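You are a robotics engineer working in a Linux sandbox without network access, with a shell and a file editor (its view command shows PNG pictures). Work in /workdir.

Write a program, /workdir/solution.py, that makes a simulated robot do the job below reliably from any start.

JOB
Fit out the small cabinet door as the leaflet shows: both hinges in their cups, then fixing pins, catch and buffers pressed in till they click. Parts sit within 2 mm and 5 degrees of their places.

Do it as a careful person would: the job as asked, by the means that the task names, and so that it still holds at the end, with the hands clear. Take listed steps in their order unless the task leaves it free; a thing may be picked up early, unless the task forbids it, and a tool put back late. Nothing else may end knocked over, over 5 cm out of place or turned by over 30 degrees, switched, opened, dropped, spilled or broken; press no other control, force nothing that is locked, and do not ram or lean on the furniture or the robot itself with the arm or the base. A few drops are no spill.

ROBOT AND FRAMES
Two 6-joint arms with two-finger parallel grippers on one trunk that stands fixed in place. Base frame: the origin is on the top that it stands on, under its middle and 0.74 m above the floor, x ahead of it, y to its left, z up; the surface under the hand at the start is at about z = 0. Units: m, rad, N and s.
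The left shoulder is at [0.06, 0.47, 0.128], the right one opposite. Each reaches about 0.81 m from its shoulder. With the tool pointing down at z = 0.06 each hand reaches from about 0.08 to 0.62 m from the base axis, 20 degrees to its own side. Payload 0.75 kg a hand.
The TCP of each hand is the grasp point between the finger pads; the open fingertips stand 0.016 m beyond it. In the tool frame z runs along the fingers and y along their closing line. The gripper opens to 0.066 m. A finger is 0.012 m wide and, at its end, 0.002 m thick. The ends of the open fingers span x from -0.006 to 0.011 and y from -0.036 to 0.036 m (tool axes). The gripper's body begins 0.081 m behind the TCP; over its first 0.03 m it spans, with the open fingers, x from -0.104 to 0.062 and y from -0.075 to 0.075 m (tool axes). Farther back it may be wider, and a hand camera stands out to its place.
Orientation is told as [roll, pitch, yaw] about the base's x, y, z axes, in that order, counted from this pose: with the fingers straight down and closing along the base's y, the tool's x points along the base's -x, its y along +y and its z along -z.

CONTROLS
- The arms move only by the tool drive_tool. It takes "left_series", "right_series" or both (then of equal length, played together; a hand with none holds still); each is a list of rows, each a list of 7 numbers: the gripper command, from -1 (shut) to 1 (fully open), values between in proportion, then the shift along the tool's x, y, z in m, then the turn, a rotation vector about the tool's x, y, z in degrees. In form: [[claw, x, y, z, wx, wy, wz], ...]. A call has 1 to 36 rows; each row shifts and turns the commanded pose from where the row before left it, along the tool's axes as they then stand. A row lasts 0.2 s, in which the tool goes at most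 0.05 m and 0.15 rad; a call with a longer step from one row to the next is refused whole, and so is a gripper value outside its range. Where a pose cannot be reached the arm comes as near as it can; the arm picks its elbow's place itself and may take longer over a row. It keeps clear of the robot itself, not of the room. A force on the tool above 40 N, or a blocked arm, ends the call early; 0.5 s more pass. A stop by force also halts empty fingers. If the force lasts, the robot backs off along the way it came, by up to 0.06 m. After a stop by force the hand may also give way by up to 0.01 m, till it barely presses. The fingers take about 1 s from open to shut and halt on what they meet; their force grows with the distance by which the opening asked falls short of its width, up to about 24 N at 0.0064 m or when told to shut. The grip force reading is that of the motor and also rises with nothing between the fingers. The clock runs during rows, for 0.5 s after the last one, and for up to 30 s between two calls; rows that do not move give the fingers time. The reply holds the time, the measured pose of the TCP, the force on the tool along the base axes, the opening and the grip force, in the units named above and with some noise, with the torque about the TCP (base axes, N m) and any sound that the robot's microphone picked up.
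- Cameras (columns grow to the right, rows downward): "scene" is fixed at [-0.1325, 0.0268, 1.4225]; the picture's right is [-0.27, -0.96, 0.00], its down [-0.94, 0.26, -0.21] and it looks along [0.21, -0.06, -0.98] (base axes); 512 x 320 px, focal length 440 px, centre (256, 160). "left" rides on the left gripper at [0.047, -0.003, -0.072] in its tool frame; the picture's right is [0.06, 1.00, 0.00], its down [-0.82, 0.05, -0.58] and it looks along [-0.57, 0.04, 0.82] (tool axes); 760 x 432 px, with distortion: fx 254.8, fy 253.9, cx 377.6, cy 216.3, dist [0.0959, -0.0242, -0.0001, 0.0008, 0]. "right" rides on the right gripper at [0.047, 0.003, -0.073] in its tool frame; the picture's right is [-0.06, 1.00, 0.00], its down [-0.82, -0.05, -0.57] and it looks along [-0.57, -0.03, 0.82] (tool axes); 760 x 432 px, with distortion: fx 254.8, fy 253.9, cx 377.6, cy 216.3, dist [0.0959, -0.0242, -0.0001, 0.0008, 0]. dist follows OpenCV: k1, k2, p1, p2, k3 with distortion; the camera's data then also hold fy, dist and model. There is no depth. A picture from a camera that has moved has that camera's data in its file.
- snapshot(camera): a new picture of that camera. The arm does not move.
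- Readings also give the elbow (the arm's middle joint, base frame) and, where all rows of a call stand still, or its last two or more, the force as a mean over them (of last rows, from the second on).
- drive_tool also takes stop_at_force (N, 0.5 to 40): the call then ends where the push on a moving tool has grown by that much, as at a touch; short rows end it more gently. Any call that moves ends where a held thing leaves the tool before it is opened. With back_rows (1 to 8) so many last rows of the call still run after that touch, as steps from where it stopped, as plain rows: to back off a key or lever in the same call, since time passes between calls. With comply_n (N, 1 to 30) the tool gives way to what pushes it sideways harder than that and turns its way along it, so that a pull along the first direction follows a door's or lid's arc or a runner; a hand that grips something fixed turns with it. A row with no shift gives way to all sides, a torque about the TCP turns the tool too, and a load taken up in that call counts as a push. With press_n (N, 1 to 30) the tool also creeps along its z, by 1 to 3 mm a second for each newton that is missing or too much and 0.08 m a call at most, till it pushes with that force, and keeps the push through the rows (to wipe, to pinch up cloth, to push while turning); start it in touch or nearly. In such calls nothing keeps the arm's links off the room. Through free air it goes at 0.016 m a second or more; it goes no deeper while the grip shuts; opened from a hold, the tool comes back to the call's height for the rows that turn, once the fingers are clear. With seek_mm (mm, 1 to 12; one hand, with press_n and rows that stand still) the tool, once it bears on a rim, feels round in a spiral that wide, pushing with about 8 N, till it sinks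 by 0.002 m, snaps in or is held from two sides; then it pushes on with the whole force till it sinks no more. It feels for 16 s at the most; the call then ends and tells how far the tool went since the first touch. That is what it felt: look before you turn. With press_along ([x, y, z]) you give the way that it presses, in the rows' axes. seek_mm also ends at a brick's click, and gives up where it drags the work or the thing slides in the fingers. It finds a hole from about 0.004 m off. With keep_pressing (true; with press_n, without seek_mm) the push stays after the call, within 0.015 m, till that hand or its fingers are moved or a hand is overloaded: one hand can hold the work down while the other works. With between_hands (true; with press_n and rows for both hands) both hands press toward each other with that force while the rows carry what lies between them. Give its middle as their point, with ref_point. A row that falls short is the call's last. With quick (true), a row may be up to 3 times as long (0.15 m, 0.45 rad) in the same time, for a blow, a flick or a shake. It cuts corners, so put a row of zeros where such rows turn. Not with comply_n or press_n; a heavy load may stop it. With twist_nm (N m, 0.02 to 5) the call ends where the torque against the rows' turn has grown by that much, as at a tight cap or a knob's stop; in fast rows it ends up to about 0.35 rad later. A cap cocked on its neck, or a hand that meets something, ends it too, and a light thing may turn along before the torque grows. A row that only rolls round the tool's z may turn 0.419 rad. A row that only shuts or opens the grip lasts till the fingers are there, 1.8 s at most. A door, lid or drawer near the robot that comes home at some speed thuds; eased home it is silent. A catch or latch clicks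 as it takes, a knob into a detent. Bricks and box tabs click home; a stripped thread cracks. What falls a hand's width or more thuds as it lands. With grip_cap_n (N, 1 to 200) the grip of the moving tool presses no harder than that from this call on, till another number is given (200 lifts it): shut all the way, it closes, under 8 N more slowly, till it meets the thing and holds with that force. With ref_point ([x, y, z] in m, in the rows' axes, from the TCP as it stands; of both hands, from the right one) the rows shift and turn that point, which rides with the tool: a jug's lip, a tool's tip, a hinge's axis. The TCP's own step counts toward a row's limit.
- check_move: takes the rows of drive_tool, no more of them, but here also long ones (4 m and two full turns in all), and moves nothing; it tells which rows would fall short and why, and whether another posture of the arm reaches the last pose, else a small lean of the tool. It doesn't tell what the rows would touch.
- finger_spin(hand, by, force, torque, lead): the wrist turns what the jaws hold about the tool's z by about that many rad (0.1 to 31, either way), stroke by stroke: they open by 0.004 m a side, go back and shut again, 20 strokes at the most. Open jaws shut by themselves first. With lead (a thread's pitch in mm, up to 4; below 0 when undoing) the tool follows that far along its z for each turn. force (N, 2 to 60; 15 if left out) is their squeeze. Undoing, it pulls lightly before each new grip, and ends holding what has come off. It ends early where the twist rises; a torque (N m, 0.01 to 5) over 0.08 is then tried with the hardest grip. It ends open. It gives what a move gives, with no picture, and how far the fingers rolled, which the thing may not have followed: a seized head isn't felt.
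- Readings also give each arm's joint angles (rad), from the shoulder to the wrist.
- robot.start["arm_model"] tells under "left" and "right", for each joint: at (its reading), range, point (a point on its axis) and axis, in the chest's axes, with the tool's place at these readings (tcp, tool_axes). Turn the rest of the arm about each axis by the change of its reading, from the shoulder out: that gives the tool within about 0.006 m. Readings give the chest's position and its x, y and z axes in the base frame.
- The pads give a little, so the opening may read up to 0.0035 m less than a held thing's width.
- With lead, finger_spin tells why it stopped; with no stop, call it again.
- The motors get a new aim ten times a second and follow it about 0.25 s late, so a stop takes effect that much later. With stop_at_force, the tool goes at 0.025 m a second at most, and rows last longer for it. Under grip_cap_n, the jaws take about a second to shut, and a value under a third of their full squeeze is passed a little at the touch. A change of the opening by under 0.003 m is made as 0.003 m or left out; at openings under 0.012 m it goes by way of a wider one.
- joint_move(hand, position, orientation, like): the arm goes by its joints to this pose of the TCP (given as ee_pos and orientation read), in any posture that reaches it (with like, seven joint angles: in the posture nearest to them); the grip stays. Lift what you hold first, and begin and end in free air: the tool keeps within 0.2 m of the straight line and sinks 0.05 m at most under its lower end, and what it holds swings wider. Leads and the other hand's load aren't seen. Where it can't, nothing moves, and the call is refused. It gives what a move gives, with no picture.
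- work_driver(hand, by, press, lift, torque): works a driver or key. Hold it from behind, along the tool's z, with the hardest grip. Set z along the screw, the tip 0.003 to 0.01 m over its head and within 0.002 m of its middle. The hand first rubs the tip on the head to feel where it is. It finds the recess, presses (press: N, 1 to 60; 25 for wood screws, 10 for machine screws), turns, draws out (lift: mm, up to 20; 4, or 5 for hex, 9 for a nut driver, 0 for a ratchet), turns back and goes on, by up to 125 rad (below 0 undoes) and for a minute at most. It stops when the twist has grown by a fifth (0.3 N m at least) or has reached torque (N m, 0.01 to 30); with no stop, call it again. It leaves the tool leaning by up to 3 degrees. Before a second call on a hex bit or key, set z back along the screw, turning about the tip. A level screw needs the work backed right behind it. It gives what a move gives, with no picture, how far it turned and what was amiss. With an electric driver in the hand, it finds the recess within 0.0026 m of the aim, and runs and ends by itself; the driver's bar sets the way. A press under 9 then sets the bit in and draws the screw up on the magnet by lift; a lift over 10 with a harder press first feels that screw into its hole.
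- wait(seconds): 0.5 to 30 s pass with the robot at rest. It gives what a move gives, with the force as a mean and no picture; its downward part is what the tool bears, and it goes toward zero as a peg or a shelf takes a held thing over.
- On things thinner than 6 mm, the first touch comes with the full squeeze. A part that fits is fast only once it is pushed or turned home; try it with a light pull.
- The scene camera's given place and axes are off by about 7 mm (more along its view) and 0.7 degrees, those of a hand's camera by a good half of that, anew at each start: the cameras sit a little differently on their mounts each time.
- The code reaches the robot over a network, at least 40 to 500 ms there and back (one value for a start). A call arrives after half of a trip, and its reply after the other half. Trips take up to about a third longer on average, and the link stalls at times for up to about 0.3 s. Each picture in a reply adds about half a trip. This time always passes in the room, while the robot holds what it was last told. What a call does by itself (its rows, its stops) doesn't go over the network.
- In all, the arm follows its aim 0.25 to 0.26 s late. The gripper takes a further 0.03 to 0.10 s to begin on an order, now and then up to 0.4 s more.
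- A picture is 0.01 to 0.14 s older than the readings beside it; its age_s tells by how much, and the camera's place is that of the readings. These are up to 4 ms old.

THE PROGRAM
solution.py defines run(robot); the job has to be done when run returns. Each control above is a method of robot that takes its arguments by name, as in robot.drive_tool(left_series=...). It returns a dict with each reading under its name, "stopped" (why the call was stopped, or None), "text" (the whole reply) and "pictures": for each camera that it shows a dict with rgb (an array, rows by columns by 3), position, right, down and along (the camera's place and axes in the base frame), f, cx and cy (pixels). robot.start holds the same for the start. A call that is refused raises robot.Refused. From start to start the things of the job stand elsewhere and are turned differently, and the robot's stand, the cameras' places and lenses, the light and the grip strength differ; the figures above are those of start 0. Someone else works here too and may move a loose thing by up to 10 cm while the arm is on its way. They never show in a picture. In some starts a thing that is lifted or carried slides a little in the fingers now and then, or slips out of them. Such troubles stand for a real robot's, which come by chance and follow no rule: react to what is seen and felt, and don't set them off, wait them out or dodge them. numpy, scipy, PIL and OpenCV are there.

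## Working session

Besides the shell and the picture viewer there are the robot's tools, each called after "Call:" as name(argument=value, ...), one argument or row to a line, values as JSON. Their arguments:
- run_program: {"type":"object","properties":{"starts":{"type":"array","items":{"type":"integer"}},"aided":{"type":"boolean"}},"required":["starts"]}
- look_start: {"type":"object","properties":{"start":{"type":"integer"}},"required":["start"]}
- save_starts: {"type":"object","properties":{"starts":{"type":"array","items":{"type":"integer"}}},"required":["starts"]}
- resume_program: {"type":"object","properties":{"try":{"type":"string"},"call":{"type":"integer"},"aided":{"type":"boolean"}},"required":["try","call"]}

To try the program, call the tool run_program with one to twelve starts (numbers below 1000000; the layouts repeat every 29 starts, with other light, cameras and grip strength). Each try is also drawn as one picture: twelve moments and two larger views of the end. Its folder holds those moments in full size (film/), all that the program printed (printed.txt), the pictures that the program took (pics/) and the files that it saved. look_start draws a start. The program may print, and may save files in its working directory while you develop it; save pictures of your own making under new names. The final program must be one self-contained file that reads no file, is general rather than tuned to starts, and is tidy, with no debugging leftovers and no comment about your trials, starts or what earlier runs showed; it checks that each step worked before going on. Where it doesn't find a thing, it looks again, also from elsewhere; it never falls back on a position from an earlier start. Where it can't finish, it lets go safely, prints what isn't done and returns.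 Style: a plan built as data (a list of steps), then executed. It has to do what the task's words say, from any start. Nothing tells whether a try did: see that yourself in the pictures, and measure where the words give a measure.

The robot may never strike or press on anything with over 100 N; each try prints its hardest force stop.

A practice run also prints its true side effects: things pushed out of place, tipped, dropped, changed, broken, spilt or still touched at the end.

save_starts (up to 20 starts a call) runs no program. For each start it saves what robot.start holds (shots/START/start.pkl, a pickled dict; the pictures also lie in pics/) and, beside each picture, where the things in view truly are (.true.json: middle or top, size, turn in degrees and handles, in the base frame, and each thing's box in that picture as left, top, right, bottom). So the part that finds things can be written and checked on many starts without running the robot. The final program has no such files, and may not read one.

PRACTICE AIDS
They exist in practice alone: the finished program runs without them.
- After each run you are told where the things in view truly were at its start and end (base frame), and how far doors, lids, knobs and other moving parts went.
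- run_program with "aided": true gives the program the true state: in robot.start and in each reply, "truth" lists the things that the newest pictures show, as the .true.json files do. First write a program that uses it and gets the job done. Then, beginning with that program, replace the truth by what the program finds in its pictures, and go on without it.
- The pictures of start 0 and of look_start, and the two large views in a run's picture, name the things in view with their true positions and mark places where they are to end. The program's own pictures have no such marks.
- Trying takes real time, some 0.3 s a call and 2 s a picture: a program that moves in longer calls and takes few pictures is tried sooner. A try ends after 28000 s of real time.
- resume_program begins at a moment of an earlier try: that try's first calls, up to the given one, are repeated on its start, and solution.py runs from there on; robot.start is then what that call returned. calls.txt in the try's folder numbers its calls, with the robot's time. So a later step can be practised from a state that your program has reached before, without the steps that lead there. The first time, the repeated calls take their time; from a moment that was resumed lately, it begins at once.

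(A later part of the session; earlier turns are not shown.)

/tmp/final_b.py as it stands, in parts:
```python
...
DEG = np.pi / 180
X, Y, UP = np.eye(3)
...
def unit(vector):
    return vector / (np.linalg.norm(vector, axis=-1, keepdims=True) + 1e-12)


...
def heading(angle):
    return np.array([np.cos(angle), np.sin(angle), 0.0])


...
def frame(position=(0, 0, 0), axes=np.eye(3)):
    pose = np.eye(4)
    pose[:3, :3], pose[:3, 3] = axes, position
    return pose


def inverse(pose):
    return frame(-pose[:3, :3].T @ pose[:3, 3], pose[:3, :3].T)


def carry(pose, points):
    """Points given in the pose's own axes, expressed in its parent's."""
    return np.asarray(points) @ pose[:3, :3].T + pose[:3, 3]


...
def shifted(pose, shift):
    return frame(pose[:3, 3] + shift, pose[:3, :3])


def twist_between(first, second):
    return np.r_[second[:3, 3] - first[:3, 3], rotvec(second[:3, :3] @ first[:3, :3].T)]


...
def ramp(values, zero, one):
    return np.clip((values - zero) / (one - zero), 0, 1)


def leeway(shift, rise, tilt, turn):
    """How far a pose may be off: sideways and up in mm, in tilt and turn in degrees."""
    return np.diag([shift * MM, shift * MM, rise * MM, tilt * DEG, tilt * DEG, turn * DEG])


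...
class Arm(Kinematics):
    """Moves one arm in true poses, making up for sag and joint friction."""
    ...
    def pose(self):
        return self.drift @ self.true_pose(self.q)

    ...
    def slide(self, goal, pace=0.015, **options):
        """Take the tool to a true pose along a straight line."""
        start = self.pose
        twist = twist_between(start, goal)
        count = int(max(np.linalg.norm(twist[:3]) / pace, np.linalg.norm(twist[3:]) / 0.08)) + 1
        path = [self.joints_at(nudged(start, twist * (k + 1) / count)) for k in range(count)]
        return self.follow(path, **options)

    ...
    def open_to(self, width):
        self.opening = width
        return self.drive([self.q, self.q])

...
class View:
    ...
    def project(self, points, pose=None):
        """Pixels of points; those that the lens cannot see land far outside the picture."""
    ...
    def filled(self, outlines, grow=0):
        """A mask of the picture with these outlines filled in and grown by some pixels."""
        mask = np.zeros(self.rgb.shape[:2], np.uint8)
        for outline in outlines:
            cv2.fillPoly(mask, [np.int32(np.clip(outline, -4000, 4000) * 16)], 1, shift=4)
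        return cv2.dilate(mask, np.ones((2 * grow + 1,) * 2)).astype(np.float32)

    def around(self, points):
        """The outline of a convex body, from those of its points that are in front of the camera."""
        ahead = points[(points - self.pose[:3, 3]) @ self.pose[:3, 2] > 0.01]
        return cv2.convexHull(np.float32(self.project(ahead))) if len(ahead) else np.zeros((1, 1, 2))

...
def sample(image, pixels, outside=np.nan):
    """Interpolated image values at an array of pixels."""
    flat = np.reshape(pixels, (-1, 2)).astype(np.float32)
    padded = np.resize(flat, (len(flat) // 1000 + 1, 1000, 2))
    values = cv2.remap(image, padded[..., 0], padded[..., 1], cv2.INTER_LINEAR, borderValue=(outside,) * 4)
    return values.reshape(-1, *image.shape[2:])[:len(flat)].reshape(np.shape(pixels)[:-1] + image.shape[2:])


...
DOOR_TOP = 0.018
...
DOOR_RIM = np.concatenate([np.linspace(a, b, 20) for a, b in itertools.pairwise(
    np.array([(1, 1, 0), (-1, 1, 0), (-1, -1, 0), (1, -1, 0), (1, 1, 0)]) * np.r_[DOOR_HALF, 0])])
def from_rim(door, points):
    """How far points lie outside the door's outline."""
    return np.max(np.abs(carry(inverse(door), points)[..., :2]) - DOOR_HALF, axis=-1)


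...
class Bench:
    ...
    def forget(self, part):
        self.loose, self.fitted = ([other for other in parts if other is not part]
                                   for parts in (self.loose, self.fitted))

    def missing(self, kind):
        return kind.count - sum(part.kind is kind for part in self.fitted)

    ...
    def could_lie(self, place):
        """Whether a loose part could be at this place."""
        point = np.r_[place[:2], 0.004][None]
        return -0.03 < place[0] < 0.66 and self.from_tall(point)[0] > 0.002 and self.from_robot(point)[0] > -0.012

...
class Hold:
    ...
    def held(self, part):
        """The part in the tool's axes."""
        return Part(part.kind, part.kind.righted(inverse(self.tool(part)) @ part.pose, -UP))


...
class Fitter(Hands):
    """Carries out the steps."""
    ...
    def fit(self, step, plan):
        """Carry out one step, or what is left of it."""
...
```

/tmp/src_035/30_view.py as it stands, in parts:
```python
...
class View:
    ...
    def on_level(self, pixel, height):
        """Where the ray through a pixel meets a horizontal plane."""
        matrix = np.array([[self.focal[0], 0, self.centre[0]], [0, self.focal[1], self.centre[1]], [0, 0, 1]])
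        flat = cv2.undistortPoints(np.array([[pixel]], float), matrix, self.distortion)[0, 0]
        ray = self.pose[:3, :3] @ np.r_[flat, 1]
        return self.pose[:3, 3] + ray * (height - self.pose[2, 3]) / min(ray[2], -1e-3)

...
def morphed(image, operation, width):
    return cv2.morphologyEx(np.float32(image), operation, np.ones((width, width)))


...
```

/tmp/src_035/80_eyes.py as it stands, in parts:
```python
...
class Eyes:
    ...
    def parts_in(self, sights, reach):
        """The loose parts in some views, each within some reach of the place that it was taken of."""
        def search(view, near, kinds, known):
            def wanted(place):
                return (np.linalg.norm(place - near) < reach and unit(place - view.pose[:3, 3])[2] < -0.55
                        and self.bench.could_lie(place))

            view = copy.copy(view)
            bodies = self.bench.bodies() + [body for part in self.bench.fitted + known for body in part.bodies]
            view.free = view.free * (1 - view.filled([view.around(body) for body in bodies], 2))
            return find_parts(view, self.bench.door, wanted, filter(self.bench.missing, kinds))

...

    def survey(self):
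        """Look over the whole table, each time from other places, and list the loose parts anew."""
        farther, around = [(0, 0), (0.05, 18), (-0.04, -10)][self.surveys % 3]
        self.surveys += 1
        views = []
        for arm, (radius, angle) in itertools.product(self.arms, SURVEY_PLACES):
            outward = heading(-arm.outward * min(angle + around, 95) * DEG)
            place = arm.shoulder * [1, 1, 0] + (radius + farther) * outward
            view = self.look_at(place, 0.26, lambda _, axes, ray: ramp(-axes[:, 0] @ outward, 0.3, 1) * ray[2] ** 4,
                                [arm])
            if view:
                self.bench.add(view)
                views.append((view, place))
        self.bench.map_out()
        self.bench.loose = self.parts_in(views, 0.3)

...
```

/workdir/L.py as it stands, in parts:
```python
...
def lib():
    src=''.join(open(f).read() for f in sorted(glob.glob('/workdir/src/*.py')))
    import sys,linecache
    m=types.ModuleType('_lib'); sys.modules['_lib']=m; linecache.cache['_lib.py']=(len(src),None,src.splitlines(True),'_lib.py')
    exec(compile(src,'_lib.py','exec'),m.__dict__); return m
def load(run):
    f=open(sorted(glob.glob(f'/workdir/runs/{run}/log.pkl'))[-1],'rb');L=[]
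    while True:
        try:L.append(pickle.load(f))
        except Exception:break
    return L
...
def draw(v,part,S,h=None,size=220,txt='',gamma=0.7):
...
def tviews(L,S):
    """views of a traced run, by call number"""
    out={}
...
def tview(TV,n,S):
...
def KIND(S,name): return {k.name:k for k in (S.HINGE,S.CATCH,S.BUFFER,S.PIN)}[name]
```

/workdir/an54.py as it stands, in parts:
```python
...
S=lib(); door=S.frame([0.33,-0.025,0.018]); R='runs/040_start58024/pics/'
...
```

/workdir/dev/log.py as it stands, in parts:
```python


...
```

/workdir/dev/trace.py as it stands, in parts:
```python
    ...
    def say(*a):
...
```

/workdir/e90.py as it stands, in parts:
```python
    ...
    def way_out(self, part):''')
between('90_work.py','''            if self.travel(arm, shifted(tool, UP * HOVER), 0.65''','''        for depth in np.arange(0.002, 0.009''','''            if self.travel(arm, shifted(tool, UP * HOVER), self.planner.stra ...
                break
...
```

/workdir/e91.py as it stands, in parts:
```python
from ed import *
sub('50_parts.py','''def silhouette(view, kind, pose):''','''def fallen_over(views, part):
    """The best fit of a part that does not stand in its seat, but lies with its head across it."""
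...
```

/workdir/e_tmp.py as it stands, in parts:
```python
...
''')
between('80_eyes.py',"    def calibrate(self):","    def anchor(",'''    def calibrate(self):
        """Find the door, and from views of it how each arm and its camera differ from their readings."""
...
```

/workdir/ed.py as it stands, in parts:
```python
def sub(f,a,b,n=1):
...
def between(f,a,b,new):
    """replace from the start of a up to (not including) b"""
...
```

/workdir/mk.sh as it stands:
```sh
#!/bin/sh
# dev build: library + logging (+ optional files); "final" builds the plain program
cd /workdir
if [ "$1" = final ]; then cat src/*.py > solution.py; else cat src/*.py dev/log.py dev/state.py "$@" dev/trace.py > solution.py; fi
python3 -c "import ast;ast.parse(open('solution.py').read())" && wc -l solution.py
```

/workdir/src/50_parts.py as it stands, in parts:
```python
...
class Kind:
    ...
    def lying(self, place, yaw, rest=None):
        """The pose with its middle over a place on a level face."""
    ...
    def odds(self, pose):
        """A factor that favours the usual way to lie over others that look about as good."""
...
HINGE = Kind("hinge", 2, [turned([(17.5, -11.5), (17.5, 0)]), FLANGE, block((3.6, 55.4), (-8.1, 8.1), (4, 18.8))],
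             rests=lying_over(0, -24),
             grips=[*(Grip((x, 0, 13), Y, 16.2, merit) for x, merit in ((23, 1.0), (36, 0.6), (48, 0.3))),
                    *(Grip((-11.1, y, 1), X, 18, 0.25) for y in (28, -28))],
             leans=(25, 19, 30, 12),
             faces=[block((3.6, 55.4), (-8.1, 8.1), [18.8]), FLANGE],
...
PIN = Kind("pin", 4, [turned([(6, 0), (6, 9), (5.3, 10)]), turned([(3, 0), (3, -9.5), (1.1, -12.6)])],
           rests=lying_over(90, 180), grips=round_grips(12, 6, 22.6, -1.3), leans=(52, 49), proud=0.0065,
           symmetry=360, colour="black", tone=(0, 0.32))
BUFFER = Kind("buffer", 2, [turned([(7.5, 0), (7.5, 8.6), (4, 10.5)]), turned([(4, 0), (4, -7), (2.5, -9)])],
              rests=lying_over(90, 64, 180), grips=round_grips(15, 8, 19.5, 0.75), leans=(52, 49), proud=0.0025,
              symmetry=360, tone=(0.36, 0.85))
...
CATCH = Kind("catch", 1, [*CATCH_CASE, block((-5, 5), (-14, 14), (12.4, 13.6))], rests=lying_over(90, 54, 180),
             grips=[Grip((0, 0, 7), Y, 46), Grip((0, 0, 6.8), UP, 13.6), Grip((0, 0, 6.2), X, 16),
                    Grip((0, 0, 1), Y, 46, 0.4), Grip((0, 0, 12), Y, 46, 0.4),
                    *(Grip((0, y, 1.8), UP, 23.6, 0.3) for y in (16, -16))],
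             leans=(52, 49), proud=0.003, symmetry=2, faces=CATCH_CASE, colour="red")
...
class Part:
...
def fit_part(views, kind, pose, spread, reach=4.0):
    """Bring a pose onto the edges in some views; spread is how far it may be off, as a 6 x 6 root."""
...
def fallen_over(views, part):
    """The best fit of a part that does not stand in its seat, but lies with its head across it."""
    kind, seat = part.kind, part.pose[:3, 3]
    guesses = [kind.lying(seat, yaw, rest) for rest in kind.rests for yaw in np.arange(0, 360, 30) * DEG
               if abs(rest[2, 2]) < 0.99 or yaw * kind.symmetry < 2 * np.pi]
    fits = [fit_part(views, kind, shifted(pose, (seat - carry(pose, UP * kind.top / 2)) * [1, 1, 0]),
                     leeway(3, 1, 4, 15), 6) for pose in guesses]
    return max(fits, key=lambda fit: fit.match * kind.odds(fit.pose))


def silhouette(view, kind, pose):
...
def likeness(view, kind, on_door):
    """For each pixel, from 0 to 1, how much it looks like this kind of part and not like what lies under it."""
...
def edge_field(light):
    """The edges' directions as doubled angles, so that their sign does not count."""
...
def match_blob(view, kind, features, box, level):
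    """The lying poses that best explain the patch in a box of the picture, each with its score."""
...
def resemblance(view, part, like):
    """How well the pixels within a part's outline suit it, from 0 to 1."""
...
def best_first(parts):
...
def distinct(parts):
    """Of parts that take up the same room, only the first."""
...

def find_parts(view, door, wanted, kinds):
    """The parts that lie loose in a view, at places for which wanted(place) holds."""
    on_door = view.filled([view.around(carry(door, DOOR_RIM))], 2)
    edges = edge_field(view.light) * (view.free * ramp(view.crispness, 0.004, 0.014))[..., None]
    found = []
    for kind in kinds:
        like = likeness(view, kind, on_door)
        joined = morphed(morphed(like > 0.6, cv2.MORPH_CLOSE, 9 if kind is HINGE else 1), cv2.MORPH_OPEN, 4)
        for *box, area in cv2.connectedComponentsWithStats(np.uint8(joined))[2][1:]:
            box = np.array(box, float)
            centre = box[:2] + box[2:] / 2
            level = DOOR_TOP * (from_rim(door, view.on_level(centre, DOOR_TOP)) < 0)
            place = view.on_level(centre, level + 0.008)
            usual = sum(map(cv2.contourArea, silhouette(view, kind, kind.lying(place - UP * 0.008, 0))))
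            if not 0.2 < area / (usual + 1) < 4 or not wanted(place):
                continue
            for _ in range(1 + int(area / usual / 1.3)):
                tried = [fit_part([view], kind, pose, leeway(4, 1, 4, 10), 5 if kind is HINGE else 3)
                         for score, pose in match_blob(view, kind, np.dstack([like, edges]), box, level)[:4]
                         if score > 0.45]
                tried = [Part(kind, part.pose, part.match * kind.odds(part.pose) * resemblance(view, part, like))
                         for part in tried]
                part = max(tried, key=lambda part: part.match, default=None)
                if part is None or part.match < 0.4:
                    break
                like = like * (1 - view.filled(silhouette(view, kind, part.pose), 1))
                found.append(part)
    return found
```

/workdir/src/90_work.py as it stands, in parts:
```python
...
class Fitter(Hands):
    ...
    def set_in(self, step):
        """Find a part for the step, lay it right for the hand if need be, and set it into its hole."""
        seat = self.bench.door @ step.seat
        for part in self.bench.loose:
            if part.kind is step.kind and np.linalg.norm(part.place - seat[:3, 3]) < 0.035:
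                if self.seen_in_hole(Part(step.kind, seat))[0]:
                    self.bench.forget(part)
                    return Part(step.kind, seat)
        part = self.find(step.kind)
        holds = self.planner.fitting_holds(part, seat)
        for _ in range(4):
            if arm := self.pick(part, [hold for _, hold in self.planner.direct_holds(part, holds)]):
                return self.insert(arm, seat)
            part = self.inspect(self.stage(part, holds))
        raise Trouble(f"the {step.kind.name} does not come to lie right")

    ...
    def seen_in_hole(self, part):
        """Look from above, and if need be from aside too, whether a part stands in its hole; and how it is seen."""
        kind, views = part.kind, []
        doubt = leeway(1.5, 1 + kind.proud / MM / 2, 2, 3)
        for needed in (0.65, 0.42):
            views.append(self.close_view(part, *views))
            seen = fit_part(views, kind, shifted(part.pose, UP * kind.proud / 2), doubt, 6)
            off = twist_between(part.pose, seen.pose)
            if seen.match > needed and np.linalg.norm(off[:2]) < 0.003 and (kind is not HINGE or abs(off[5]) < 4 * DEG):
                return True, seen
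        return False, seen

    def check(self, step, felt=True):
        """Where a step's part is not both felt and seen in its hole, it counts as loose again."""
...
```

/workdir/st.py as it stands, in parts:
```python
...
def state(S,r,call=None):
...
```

```bash
cd /workdir && cat > an55.py <<'E'
from L import *
import copy,sys
src=open('an54.py').read().split("    part=S.Part")[0]; exec(src)
def search(v,door,fitted,flat,kinds):
    w=copy.copy(v); b=[x for p in fitted for x in p.bodies if flat or np.ptp(x[:,2])>0.0045]
    w.free=v.free*(1-v.filled([v.around(x) for x in b],2))
    return S.find_parts(w,door,lambda p:S.from_rim(door,p)<0 and S.unit(p-v.pose[:3,3])[2]<-0.55,kinds)
H=[S.Part(S.HINGE,door@S.frame(c)) for c in S.CUPS]
for n,v in list(V.items())[:10]:
    print(n,[[(round(p.match,2),(p.place*1000).round().tolist()) for p in search(v,door,H,f,[S.PIN])] for f in (True,False)])
tot=0
for r in sorted(glob.glob('runs/039_*')+glob.glob('runs/038_*')):
    L=load(r[5:]); TV=tviews(L,S)
    for n,(_,kw) in TV.items():
        if ('inspect' in kw['tag'] or 'survey' in kw['tag']) and any(k=='hinge' for k,p in kw['fitted']):
            v=tview(TV,n,S); F=[S.Part(KIND(S,k),p) for k,p in kw['fitted']]; tot+=1
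            for p in search(v,kw['door'],F,False,[S.PIN]):
                loc=S.carry(S.inverse(kw['door']),p.place)
                if loc[0]>0.05: print(r,n,round(p.match,2),loc*1000)
print(tot)
E
time python3 an55.py 2>&1 | tail -40
```

```text
393 [[], [(np.float64(0.87), [398.0, 91.0, 24.0])]]
396 [[], [(np.float64(0.89), [398.0, 91.0, 23.0])]]
440 [[], [(np.float64(0.84), [397.0, 90.0, 24.0])]]
443 [[], [(np.float64(0.48), [398.0, 93.0, 24.0])]]
449 [[], [(np.float64(0.82), [398.0, 90.0, 24.0])]]
452 [[], [(np.float64(0.84), [397.0, 90.0, 24.0])]]
487 [[], [(np.float64(0.93), [396.0, 90.0, 24.0])]]
490 [[], [(np.float64(0.47), [398.0, 96.0, 24.0])]]
496 [[], [(np.float64(0.84), [397.0, 90.0, 24.0])]]
499 [[], [(np.float64(0.91), [396.0, 90.0, 24.0])]]
592
real	1m57.635s
user	1m50.827s
sys	0m1.564s
```

```bash
cd /workdir && cat > e92.py <<'E'
from ed import *
sub('50_parts.py','''    return max(fits, key=lambda fit: fit.match * kind.odds(fit.pose))''','''    return best_first(replace(fit, match=fit.match * kind.odds(fit.pose)) for fit in fits)[0]''')
E
python3 e92.py; cat > an56.py <<'E'
from L import *
import collections,random
S=lib(); out=collections.defaultdict(list); random.seed(1)
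for r in sorted(glob.glob('runs/039_*')+glob.glob('runs/038_*')+glob.glob('runs/034_*')):
    L=load(r[5:]); TV=tviews(L,S)
    for n,(_,kw) in TV.items():
        F=[S.Part(KIND(S,k),p) for k,p in kw['fitted'] if k!='hinge']
        if not F or kw['held']: continue
        press='press' in kw['tag']
        v=None
        for p in F:
            d=p.place-kw['pose'][:3,3]; dist=np.linalg.norm(d); proud=press and p is F[-1]
            if -d[2]/dist<0.8 or dist>0.24 or (p.kind is S.PIN and random.random()>0.3): continue
            v=v or tview(TV,n,S); px=v.project(S.carry(p.pose,p.kind.corners))
            if S.sample(v.free,px,0).mean()<0.9: continue
            a=S.fit_part([v],p.kind,S.shifted(p.pose,S.UP*p.kind.proud/2),S.leeway(1.5,1+p.kind.proud/S.MM/2,2,3),6); b=S.fallen_over([v],p)
            out[p.kind.name,proud].append((a.match,b.match,r,n))
for k,x in out.items():
    a=np.array([e[:2] for e in x]); print(k,len(a),'stand',np.percentile(a[:,0],[2,10,50]),'fallen',np.percentile(a[:,1],[50,90,98]),'fallen wins',np.sum(a[:,1]>a[:,0]),'by .1',np.sum(a[:,1]>a[:,0]+.1),[(round(e[0],2),round(e[1],2),e[2][5:],e[3]) for e in x if e[1]>e[0]][:6])
E
time python3 an56.py 2>&1 | sed 's/np.float64//g' | tail
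```

```text
('pin', False) 50 stand [0.76 0.79 0.84] fallen [0.71 0.84 0.86] fallen wins 7 by .1 1 [((0.69), (0.83), '034_start11616', 840), ((0.84), (0.86), '034_start14507', 822), ((0.77), (0.78), '038_start51', 792), ((0.85), (0.88), '038_start79', 824), ((0.78), (0.83), '038_start79', 911), ((0.84), (0.85), '039_start108', 889)]
('catch', False) 28 stand [0.95 0.96 0.99] fallen [0.84 0.85 0.87] fallen wins 0 by .1 0 []
('buffer', True) 19 stand [0.5  0.81 0.9 ] fallen [0.76 0.8  0.81] fallen wins 1 by .1 0 [((0.42), (0.43), '038_start49', 993)]
('pin', True) 29 stand [0.64 0.73 0.95] fallen [0.72 0.85 0.85] fallen wins 0 by .1 0 []
('catch', True) 16 stand [0.79 0.82 0.95] fallen [0.81 0.83 0.84] fallen wins 0 by .1 0 []
('buffer', False) 3 stand [0.6  0.62 0.76] fallen [0.62 0.78 0.81] fallen wins 0 by .1 0 []
real	1m1.716s
user	0m56.222s
sys	0m1.591s
```

```bash
cd /workdir && cat > e93.py <<'E'
from ed import *
between('50_parts.py','''def fallen_over(views, part):''','''def silhouette(view, kind, pose):''','''def fallen_over(views, part):
    """The best fit of a part that does not stand in its seat, but lies with its head across it."""
    kind, seat = part.kind, part.pose[:3, 3]
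    guesses = [kind.lying(seat, yaw * DEG) for yaw in range(0, 360, 30)]
    return best_first(fit_part(views, kind, shifted(pose, (seat - carry(pose, UP * kind.top / 2)) * [1, 1, 0]),
                               leeway(3, 1, 4, 15), 6) for pose in guesses)[0]


''')
E
python3 e93.py; python3 an56.py 2>&1 | sed 's/np.float64//g' | tail
```

```text
('pin', False) 50 stand [0.76 0.79 0.84] fallen [0.71 0.84 0.86] fallen wins 7 by .1 1 [((0.69), (0.83), '034_start11616', 840), ((0.84), (0.86), '034_start14507', 822), ((0.77), (0.78), '038_start51', 792), ((0.85), (0.88), '038_start79', 824), ((0.78), (0.83), '038_start79', 911), ((0.84), (0.85), '039_start108', 889)]
('catch', False) 28 stand [0.95 0.96 0.99] fallen [0.75 0.83 0.84] fallen wins 0 by .1 0 []
('buffer', True) 19 stand [0.5  0.81 0.9 ] fallen [0.6  0.66 0.67] fallen wins 1 by .1 0 [((0.42), (0.43), '038_start49', 993)]
('pin', True) 29 stand [0.64 0.73 0.95] fallen [0.54 0.64 0.74] fallen wins 0 by .1 0 []
('catch', True) 16 stand [0.79 0.82 0.95] fallen [0.68 0.75 0.76] fallen wins 0 by .1 0 []
('buffer', False) 3 stand [0.6  0.62 0.76] fallen [0.41 0.44 0.44] fallen wins 0 by .1 0 []
```

```bash
cd /workdir && cat > an57.py <<'E'
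from L import *
S=lib(); T=[]
for r,n in (('034_start11616',840),('034_start14507',822),('038_start51',792),('038_start79',824),('038_start79',911),('039_start108',889)):
    TV=tviews(load(r),S); v=tview(TV,n,S); best=None
    for p in [S.Part(KIND(S,k),p) for k,p in v.kw['fitted'] if k=='pin']:
        if S.sample(v.free,v.project(S.carry(p.pose,p.kind.corners)),0).mean()<0.9: continue
        a=S.fit_part([v],p.kind,S.shifted(p.pose,S.UP*p.kind.proud/2),S.leeway(1.5,1+p.kind.proud/S.MM/2,2,3),6); b=S.fallen_over([v],p)
        if best is None or b.match-a.match>best[0]: best=(b.match-a.match,a,b)
    T+=[draw(v,x,S,size=210,txt='%.2f'%x.match) for x in best[1:]]
cv2.imwrite('v/m.png',np.vstack([np.hstack(T[0::2]),np.hstack(T[1::2])]))
E
python3 an57.py && echo ok
```

```text
ok
```

View /workdir/v/m.png

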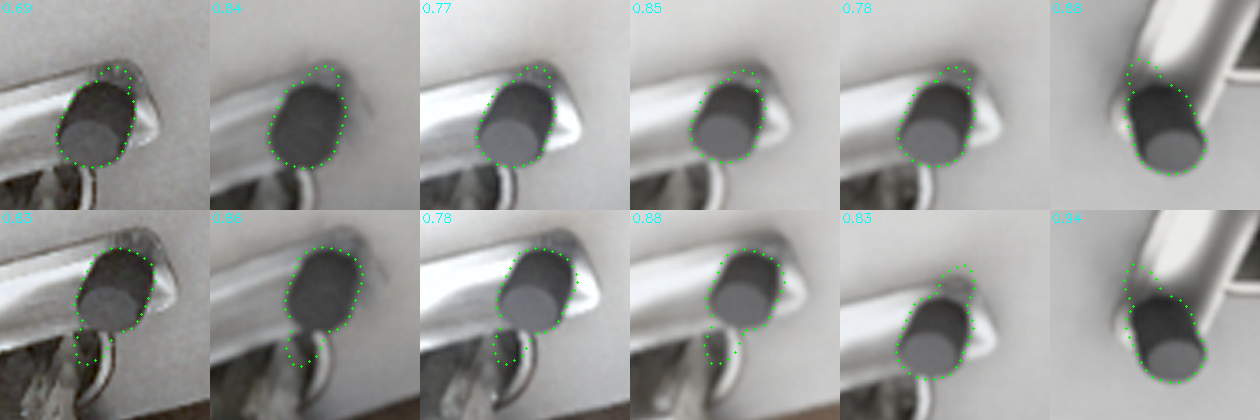

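```bash
cd /workdir && cat > e94.py <<'E'
from ed import *
sub('90_work.py','''            off = twist_between(part.pose, seen.pose)
            if seen.match > needed and np.linalg.norm(off[:2]) < 0.003 and (kind is not HINGE or abs(off[5]) < 4 * DEG):
                return True, seen
''','''            off = twist_between(part.pose, seen.pose)
            if kind is not HINGE and (fallen := fallen_over(views, part)).match > seen.match + 0.1:
                seen = fallen
            elif seen.match > needed and np.hypot(*off[:2]) < 0.003 and (kind is not HINGE or abs(off[5]) < 4 * DEG):
                return True, seen
''')
sub('90_work.py','''                if self.seen_in_hole(Part(step.kind, seat))[0]:
                    self.bench.forget(part)
                    return Part(step.kind, seat)
''','''                stands, seen = self.seen_in_hole(Part(step.kind, seat))
                if stands:
                    self.bench.forget(part)
                    return Part(step.kind, seat)
                if seen.match > 0.7:
                    part.pose = seen.pose
''')
between('80_eyes.py','''        def search(view, near, kinds, known):''','''    def survey(self):''','''        def search(view, near, kind, known):
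            def wanted(place):
                return (np.linalg.norm(place - near) < reach and unit(place - view.pose[:3, 3])[2] < -0.55
                        and self.bench.could_lie(place))

            bodies = self.bench.bodies() + [body for part in self.bench.fitted + known for body in part.bodies]
            if kind is PIN:     # it stands out even on a hinge's flange
                bodies = [body for body in bodies if np.abs(body[:, 2] - DOOR_TOP).max() > 0.003]
            view = copy.copy(view)
            view.free = view.free * (1 - view.filled([view.around(body) for body in bodies], 2))
            return find_parts(view, self.bench.door, wanted, kind) if self.bench.missing(kind) else []

        hinges = distinct(best_first([part for sight in sights for part in search(*sight, HINGE, [])]))
        hinges = hinges[:self.bench.missing(HINGE)]
        return distinct(hinges + best_first([part for sight in sights for kind in (CATCH, BUFFER, PIN)
                                             for part in search(*sight, kind, hinges)]))

''')
between('50_parts.py','''def find_parts(view, door, wanted, kinds):''','','''def find_parts(view, door, wanted, kind):
    """The parts of a kind that lie loose in a view, at places for which wanted(place) holds."""
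    like = likeness(view, kind, view.filled([view.around(carry(door, DOOR_RIM))], 2))
    edges = edge_field(view.light) * (view.free * ramp(view.crispness, 0.004, 0.014))[..., None]
    joined = morphed(morphed(like > 0.6, cv2.MORPH_CLOSE, 9 if kind is HINGE else 1), cv2.MORPH_OPEN, 4)
    found = []
    for *box, area in cv2.connectedComponentsWithStats(np.uint8(joined))[2][1:]:
        box = np.array(box, float)
        centre = box[:2] + box[2:] / 2
        level = DOOR_TOP * (from_rim(door, view.on_level(centre, DOOR_TOP)) < 0)
        place = view.on_level(centre, level + 0.008)
        usual = sum(map(cv2.contourArea, silhouette(view, kind, kind.lying(place - UP * 0.008, 0))))
        if not 0.2 < area / (usual + 1) < 4 or not wanted(place):
            continue
        for _ in range(1 + int(area / usual / 1.3)):
            tried = [fit_part([view], kind, pose, leeway(4, 1, 4, 10), 5 if kind is HINGE else 3)
                     for score, pose in match_blob(view, kind, np.dstack([like, edges]), box, level)[:4]
                     if score > 0.45]
            tried = [Part(kind, part.pose, part.match * kind.odds(part.pose) * resemblance(view, part, like))
                     for part in tried]
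            part = max(tried, key=lambda part: part.match, default=None)
            if part is None or part.match < 0.4:
                break
            like = like * (1 - view.filled(silhouette(view, kind, part.pose), 1))
            found.append(part)
    return found
''')
E
python3 e94.py && python3 lint.py | tail -3; sed -n 75,140p src/30_view.py | grep -n "cached_property" -A2 | head -40; ls shots | head -50 | tr '\n' ' '; sed -n 392,402p runs/040_start58024/calls.txt | tr '\n' ';'
```

```text
unused local self let_go
unused run
[] 1981
3:    @cached_property
4-    def light(self):
5-        return cv2.GaussianBlur(self.rgb.mean(axis=2), (0, 0), 0.6)
--
7:    @cached_property
8-    def crispness(self):
9-        """High on the edges of things, low on soft shadows."""
--
13:    @cached_property
14-    def tints(self):
15-        red, green, blue = cv2.split(np.log(cv2.GaussianBlur(self.rgb, (0, 0), 1.0) + 6))
0 1 10 11 12 13 14 15 16 17 18 19 2 29 2900 290000 290001 290002 290003 290004 290005 290006 290007 290008 290009 290010 290011 290012 290013 290014 290015 290016 290017 290018 290019 2901 2902 2903 2904 2905 2906 2907 2908 2909 2910 2911 2912 2913 2914 2915 392 586.9 s drive_tool;393 588.4 s drive_tool;394 588.8 s check_move;395 592.2 s drive_tool;396 593.8 s drive_tool;397 593.9 s snapshot;398 594.4 s check_move;399 596.9 s drive_tool;400 597.0 s snapshot;401 598.5 s drive_tool;402 598.7 s check_move;
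```

```bash
cd /workdir && cat > dev/inject.py <<'E'


def _inject():
    import random
    rng = random.Random(); state = {}; inner = Arm.settle; ins = Fitter.insert
    def insert(self, arm, seat):
        key = tuple(seat[:3, 3].round(3))
        state['arm'] = arm if key not in state and rng.random() < (0.2 if arm.held.kind is HINGE else 0.55) else None
        state[key] = 1
        try: return ins(self, arm, seat)
        finally: state['arm'] = None
    def settle(self, goal, *a, **k):
        if state.get('arm') is self:
            state['arm'] = None
            off = rng.uniform(0.001, 0.007) * heading(rng.uniform(0, 6.3)) + UP * rng.uniform(0, 0.004)
            say('INJECT', self.held.kind.name, (off * 1000).round(1))
            inner(self, shifted(goal, off), *a, **k)
            self.open_to(self.width + 0.009); self.slide(shifted(self.pose, UP * 0.03)); self.open_to(0); self.open_to(0)
            return 0.0
        return inner(self, goal, *a, **k)
    Fitter.insert = insert; Arm.settle = settle
_inject()
E
./mk.sh dev/inject.py
```

```text
2172 solution.py
```

Call:
run_program(
  starts=[58024,1,3,5,6,8,10,12],
  aided=true,
)

```text
start 58024: the program ran to its end; ended at 1301 s after 953 calls; force stops 0; side effects: none; picture: runs/041_start58024/film.png
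truly, at the start (base frame, m): pin-on hinge middle [0.413, 0.203, 0.015], turned -164.0 degrees; pin-on hinge middle [0.186, 0.371, 0.015], turned 116.0 degrees; fixing pin middle [0.332, -0.204, 0.006], turned -22.0 degrees; fixing pin middle [0.142, -0.35, 0.006], turned -164.0 degrees; door buffer middle [0.368, -0.24, 0.008], turned -52.0 degrees; door buffer middle [0.194, -0.059, 0.008], turned 129.0 degrees; press-in catch middle [0.325, -0.462, 0.008], turned 147.0 degrees; small cabinet door middle [0.33, -0.025, 0.009], turned -90.0 degrees; cabinet door leaflet middle [0.589, 0.04, 0.133], turned -88.0 degrees
truly, at the end (base frame, m): pin-on hinge middle [0.431, 0.065, 0.022], turned -91.0 degrees; pin-on hinge middle [0.432, -0.114, 0.022], turned -91.0 degrees; fixing pin middle [0.402, -0.14, 0.019], turned -138.0 degrees; fixing pin middle [0.359, -0.134, 0.024], turned -8.0 degrees; door buffer middle [0.368, -0.24, 0.008], turned -52.0 degrees; door buffer middle [0.194, -0.059, 0.008], turned 129.0 degrees; press-in catch middle [0.325, -0.462, 0.008], turned 147.0 degrees; small cabinet door middle [0.33, -0.024, 0.009], turned -90.0 degrees
fixing pin 1: the pin slipped out of the fingers
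fixing pin 3: the pin slipped out of the fingers
fixing pin 3: the pin is not where it was seen
fixing pin 4: the pin is not where it was seen
fixing pin 4: the pin is not where it was seen
fixing pin 4: the pin is not where it was seen
fixing pin 4: the pin is not where it was seen
fixing pin 4: the pin is not where it was seen
fixing pin 4: what looked like a pin is none
fixing pin 4: the pin is not where it was seen
fixing pin 4: the pin is not where it was seen
fixing pin 4: the pin is not where it was seen
fixing pin 4: the pin is not where it was seen
fixing pin 4: the pin slipped out of the fingers
fixing pin 4: the pin does not stand in its hole
Not done: fixing pin 4, catch, buffer 1, buffer 2

start 1: the program ran to its end; ended at 1912 s after 1209 calls; force stops 0; side effects: none; picture: runs/041_start1/film.png
truly, at the start (base frame, m): pin-on hinge middle [0.181, 0.23, 0.015], turned 0.0 degrees; pin-on hinge middle [0.305, 0.244, 0.015], turned -118.0 degrees; fixing pin middle [0.139, -0.283, 0.006], turned -126.0 degrees; fixing pin middle [0.043, -0.238, 0.006], turned 64.0 degrees; fixing pin middle [0.354, -0.337, 0.006], turned 114.0 degrees; fixing pin middle [0.129, -0.085, 0.006], turned 89.0 degrees; door buffer middle [0.152, -0.342, 0.008], turned -138.0 degrees; door buffer middle [0.228, -0.241, 0.008], turned -109.0 degrees; press-in catch middle [0.107, -0.164, 0.008], turned -69.0 degrees; cabinet door leaflet middle [0.544, 0.131, 0.133], turned -82.0 degrees; fittings box leaflet middle [0.509, 0.87, 0.133], turned -90.0 degrees
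truly, at the end (base frame, m): pin-on hinge middle [0.382, 0.115, 0.021], turned -90.0 degrees; pin-on hinge middle [0.381, -0.064, 0.022], turned -89.0 degrees; fixing pin middle [0.352, -0.09, 0.019], turned 28.0 degrees; fixing pin middle [0.352, -0.038, 0.019], turned 1.0 degrees; door buffer middle [0.192, 0.156, 0.019], turned 28.0 degrees; door buffer middle [0.193, -0.104, 0.019], turned 12.0 degrees; press-in catch middle [0.198, 0.026, 0.021], turned -90.0 degrees; cabinet door leaflet middle [0.544, 0.131, 0.133], turned -82.0 degrees; small cabinet door middle [0.28, 0.026, 0.009], turned -90.0 degrees
fixing pin 2: the right arm was stopped on its way
the pin slipped out of the fingers
fixing pin 2: the pin slipped out of the fingers
fixing pin 2: the pin slipped out of the fingers
fixing pin 3: the pin slipped out of the fingers
fixing pin 3: the pin slipped out of the fingers
fixing pin 4: the pin is not where it was seen
fixing pin 4: the pin cannot be laid on the door
the pin cannot be laid on the door
fixing pin 4: the pin slipped out of the fingers
buffer 2: the buffer slipped out of the fingers
The door is fitted out.

start 3: the program ran to its end; ended at 1482 s after 1097 calls; force stops 0; side effects: none; picture: runs/041_start3/film.png
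truly, at the start (base frame, m): pin-on hinge middle [0.28, 0.403, 0.015], turned -176.0 degrees; pin-on hinge middle [0.064, 0.145, 0.015], turned 39.0 degrees; fixing pin middle [0.095, -0.134, 0.006], turned -109.0 degrees; fixing pin middle [0.159, -0.184, 0.006], turned 30.0 degrees; fixing pin middle [0.295, -0.274, 0.006], turned -42.0 degrees; fixing pin middle [0.086, -0.024, 0.006], turned 13.0 degrees; door buffer middle [0.417, -0.241, 0.008], turned -11.0 degrees; door buffer middle [0.406, -0.292, 0.008], turned -20.0 degrees; press-in catch middle [0.163, -0.316, 0.008], turned -42.0 degrees; small cabinet door middle [0.33, -0.025, 0.009], turned -90.0 degrees; cabinet door leaflet middle [0.569, 0.078, 0.133], turned -91.0 degrees
truly, at the end (base frame, m): pin-on hinge middle [0.431, 0.066, 0.022], turned -90.0 degrees; pin-on hinge middle [0.431, -0.115, 0.022], turned -91.0 degrees; fixing pin middle [0.401, -0.14, 0.019], turned -125.0 degrees; fixing pin middle [0.402, 0.04, 0.019], turned -151.0 degrees; fixing pin middle [0.402, -0.088, 0.019], turned -176.0 degrees; fixing pin middle [0.402, 0.092, 0.019], turned 150.0 degrees; door buffer middle [0.242, -0.154, 0.019], turned -120.0 degrees; press-in catch middle [0.248, -0.024, 0.021], turned 90.0 degrees; small cabinet door middle [0.33, -0.024, 0.009], turned -90.0 degrees
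fixing pin 4: the pin slipped out of the fingers
catch: the catch slipped out of the fingers
buffer 2: the buffer slipped out of the fingers
buffer 2: the buffer is not where it was seen
The door is fitted out.

start 5: the program ran to its end; ended at 2473 s after 1392 calls; force stops 0; side effects: none; picture: runs/041_start5/film.png
truly, at the start (base frame, m): pin-on hinge middle [0.311, 0.396, 0.015], turned 51.0 degrees; pin-on hinge middle [0.159, 0.185, 0.015], turned -26.0 degrees; fixing pin middle [0.354, -0.496, 0.006], turned 60.0 degrees; fixing pin middle [0.47, -0.413, 0.006], turned -35.0 degrees; fixing pin middle [0.266, -0.441, 0.006], turned -158.0 degrees; door buffer middle [0.385, -0.293, 0.008], turned -105.0 degrees; press-in catch middle [0.22, -0.49, 0.008], turned -169.0 degrees; small cabinet door middle [0.33, -0.025, 0.009], turned -90.0 degrees; cabinet door leaflet middle [0.6, 0.028, 0.133], turned -96.0 degrees
truly, at the end (base frame, m): pin-on hinge middle [0.431, 0.065, 0.021], turned -90.0 degrees; pin-on hinge middle [0.431, -0.115, 0.021], turned -90.0 degrees; fixing pin middle [0.401, 0.091, 0.019], turned -17.0 degrees; fixing pin middle [0.401, -0.141, 0.019], turned 179.0 degrees; fixing pin middle [0.401, 0.039, 0.019], turned -119.0 degrees; fixing pin middle [0.401, -0.089, 0.019], turned 119.0 degrees; door buffer middle [0.242, -0.156, 0.019], turned 1.0 degrees; door buffer middle [0.241, 0.104, 0.019], turned 17.0 degrees; press-in catch middle [0.248, -0.026, 0.021], turned -91.0 degrees; small cabinet door middle [0.33, -0.025, 0.009], turned -90.0 degrees
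hinge 1: the hinge slipped out of the fingers
hinge 2: the hinge slipped out of the fingers
fixing pin 1: the pin slipped out of the fingers
fixing pin 3: the pin slipped out of the fingers
fixing pin 3: the fingers did not close on the pin as they should
fixing pin 4: the fingers did not close on the pin as they should
fixing pin 4: the pin slipped out of the fingers
fixing pin 4: the pin does not stand in its hole
catch: the catch slipped out of the fingers
buffer 1: the buffer slipped out of the fingers
The door is fitted out.

start 6: the program ran to its end; ended at 3215 s after 1616 calls; force stops 0; side effects: none; picture: runs/041_start6/film.png
truly, at the start (base frame, m): pin-on hinge middle [0.26, 0.289, 0.013], turned -9.0 degrees; fixing pin middle [0.343, -0.292, 0.006], turned 11.0 degrees; press-in catch middle [0.337, -0.403, 0.008], turned 39.0 degrees; small cabinet door middle [0.28, 0.025, 0.009], turned -90.0 degrees; cabinet door leaflet middle [0.539, -0.033, 0.133], turned -88.0 degrees
truly, at the end (base frame, m): pin-on hinge middle [0.381, -0.065, 0.022], turned -91.0 degrees; pin-on hinge middle [0.381, 0.116, 0.021], turned -88.0 degrees; fixing pin middle [0.352, -0.091, 0.019], turned -117.0 degrees; fixing pin middle [0.351, 0.141, 0.02], turned 167.0 degrees; fixing pin middle [0.351, 0.089, 0.02], turned -152.0 degrees; fixing pin middle [0.399, 0.106, 0.006], turned -102.0 degrees; door buffer middle [0.232, -0.387, 0.008], turned 24.0 degrees; press-in catch middle [0.337, -0.403, 0.008], turned 39.0 degrees; small cabinet door middle [0.28, 0.025, 0.009], turned -90.0 degrees
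hinge 1: the hinge slipped out of the fingers
fixing pin 1: the pin slipped out of the fingers
fixing pin 1: the pin is not where it was seen
fixing pin 3: the pin slipped out of the fingers
fixing pin 4: something keeps the fingers from the pin
fixing pin 4: the pin does not come to lie right
fixing pin 4: no hand gets at the pin
fixing pin 4: no hand gets at the pin
fixing pin 4: the pin is not where it was seen
fixing pin 4: no hand gets at the pin
fixing pin 4: the pin is not where it was seen
fixing pin 4: no hand gets at the pin
fixing pin 4: no hand gets at the pin
fixing pin 4: the pin is not where it was seen
fixing pin 4: no hand gets at the pin
fixing pin 4: no hand gets at the pin
Not done: fixing pin 4, catch, buffer 1, buffer 2

start 8: the program ran to its end; ended at 1891 s after 1427 calls; force stops 0; side effects: none; picture: runs/041_start8/film.png
truly, at the start (base frame, m): pin-on hinge middle [0.344, 0.202, 0.015], turned 13.0 degrees; fixing pin middle [0.431, -0.286, 0.006], turned 104.0 degrees; fixing pin middle [0.397, -0.271, 0.006], turned -100.0 degrees; door buffer middle [0.275, -0.477, 0.008], turned 149.0 degrees; press-in catch middle [0.158, -0.244, 0.008], turned -96.0 degrees; small cabinet door middle [0.28, -0.025, 0.009], turned -90.0 degrees; cabinet door leaflet middle [0.55, 0.097, 0.133], turned -84.0 degrees
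truly, at the end (base frame, m): pin-on hinge middle [0.381, -0.115, 0.021], turned -90.0 degrees; pin-on hinge middle [0.38, 0.065, 0.022], turned -91.0 degrees; fixing pin middle [0.354, -0.096, 0.032], turned 148.0 degrees; fixing pin middle [0.351, 0.039, 0.019], turned -93.0 degrees; fixing pin middle [0.351, 0.091, 0.019], turned -169.0 degrees; fixing pin middle [0.351, -0.141, 0.019], turned -107.0 degrees; door buffer middle [0.275, -0.477, 0.008], turned 149.0 degrees; press-in catch middle [0.158, -0.244, 0.008], turned -96.0 degrees; cabinet door leaflet middle [0.55, 0.097, 0.133], turned -84.0 degrees; small cabinet door middle [0.279, -0.025, 0.009], turned -90.0 degrees
fixing pin 3: the pin slipped out of the fingers
fixing pin 4: the pin slipped out of the fingers
fixing pin 4: the pin is not where it was seen
fixing pin 4: the pin is not where it was seen
fixing pin 4: the pin is not where it was seen
fixing pin 4: the pin is not where it was seen
fixing pin 4: the pin is not where it was seen
fixing pin 4: the pin is not where it was seen
fixing pin 4: the pin is not where it was seen
fixing pin 4: the pin is not where it was seen
fixing pin 4: the pin is not where it was seen
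fixing pin 4: the pin is not where it was seen
fixing pin 4: the pin is not where it was seen
Not done: fixing pin 4, catch, buffer 1, buffer 2

start 10: the program ran to its end; ended at 1317 s after 1051 calls; force stops 0; side effects: none; picture: runs/041_start10/film.png
truly, at the start (base frame, m): pin-on hinge middle [0.373, 0.217, 0.015], turned 29.0 degrees; pin-on hinge middle [0.41, 0.355, 0.015], turned -22.0 degrees; fixing pin middle [0.361, -0.378, 0.006], turned -85.0 degrees; fixing pin middle [0.073, -0.071, 0.006], turned -97.0 degrees; fixing pin middle [0.402, -0.351, 0.006], turned 1.0 degrees; door buffer middle [0.186, -0.112, 0.008], turned -21.0 degrees; door buffer middle [0.189, -0.435, 0.008], turned -6.0 degrees; press-in catch middle [0.205, -0.322, 0.008], turned -54.0 degrees; small cabinet door middle [0.33, -0.025, 0.009], turned -90.0 degrees; cabinet door leaflet middle [0.574, 0.086, 0.133], turned -90.0 degrees
truly, at the end (base frame, m): pin-on hinge middle [0.431, 0.065, 0.022], turned -90.0 degrees; pin-on hinge middle [0.431, -0.115, 0.022], turned -90.0 degrees; fixing pin middle [0.41, -0.104, 0.026], turned -165.0 degrees; door buffer middle [0.186, -0.112, 0.008], turned -21.0 degrees; door buffer middle [0.189, -0.435, 0.008], turned -6.0 degrees; press-in catch middle [0.205, -0.322, 0.008], turned -54.0 degrees; cabinet door leaflet middle [0.574, 0.086, 0.133], turned -90.0 degrees; small cabinet door middle [0.33, -0.025, 0.009], turned -90.0 degrees
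hinge 1: the hinge slipped out of the fingers
fixing pin 4: the pin slipped out of the fingers
fixing pin 4: the pin is not where it was seen
fixing pin 4: the pin is not where it was seen
fixing pin 4: the pin is not where it was seen
fixing pin 4: the pin is not where it was seen
fixing pin 4: the pin is not where it was seen
fixing pin 4: the pin is not where it was seen
fixing pin 4: the pin is not where it was seen
fixing pin 4: the pin is not where it was seen
fixing pin 4: the pin is not where it was seen
fixing pin 4: the pin is not where it was seen
fixing pin 4: the pin is not where it was seen
Not done: fixing pin 4, catch, buffer 1, buffer 2

start 12: the program ran to its end; ended at 2020 s after 1428 calls; force stops 0; side effects: none; picture: runs/041_start12/film.png
truly, at the start (base frame, m): pin-on hinge middle [0.076, 0.234, 0.015], turned -130.0 degrees; pin-on hinge middle [0.276, 0.278, 0.013], turned -56.0 degrees; fixing pin middle [0.352, -0.306, 0.006], turned -154.0 degrees; fixing pin middle [0.228, -0.452, 0.006], turned -45.0 degrees; door buffer middle [0.248, -0.403, 0.008], turned 37.0 degrees; press-in catch middle [0.137, -0.216, 0.008], turned 27.0 degrees; fittings box leaflet middle [0.509, 0.87, 0.133], turned -90.0 degrees
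truly, at the end (base frame, m): pin-on hinge middle [0.382, 0.115, 0.022], turned -90.0 degrees; pin-on hinge middle [0.381, -0.065, 0.022], turned -90.0 degrees; fixing pin middle [0.351, -0.091, 0.02], turned 150.0 degrees; fixing pin middle [0.351, -0.039, 0.019], turned 120.0 degrees; door buffer middle [0.192, -0.105, 0.019], turned 106.0 degrees; press-in catch middle [0.198, 0.025, 0.021], turned -90.0 degrees; small cabinet door middle [0.28, 0.025, 0.009], turned -90.0 degrees
fixing pin 3: the pin slipped out of the fingers
catch: the catch slipped out of the fingers
buffer 1: the buffer slipped out of the fingers
buffer 1: the buffer is not where it was seen
buffer 2: the buffer is not where it was seen
buffer 2: the buffer slipped out of the fingers
buffer 2: the buffer is not where it was seen
buffer 2: the buffer is not where it was seen
buffer 2: the buffer is not where it was seen
buffer 2: the buffer is not where it was seen
buffer 2: the buffer is not where it was seen
The door is fitted out.
```

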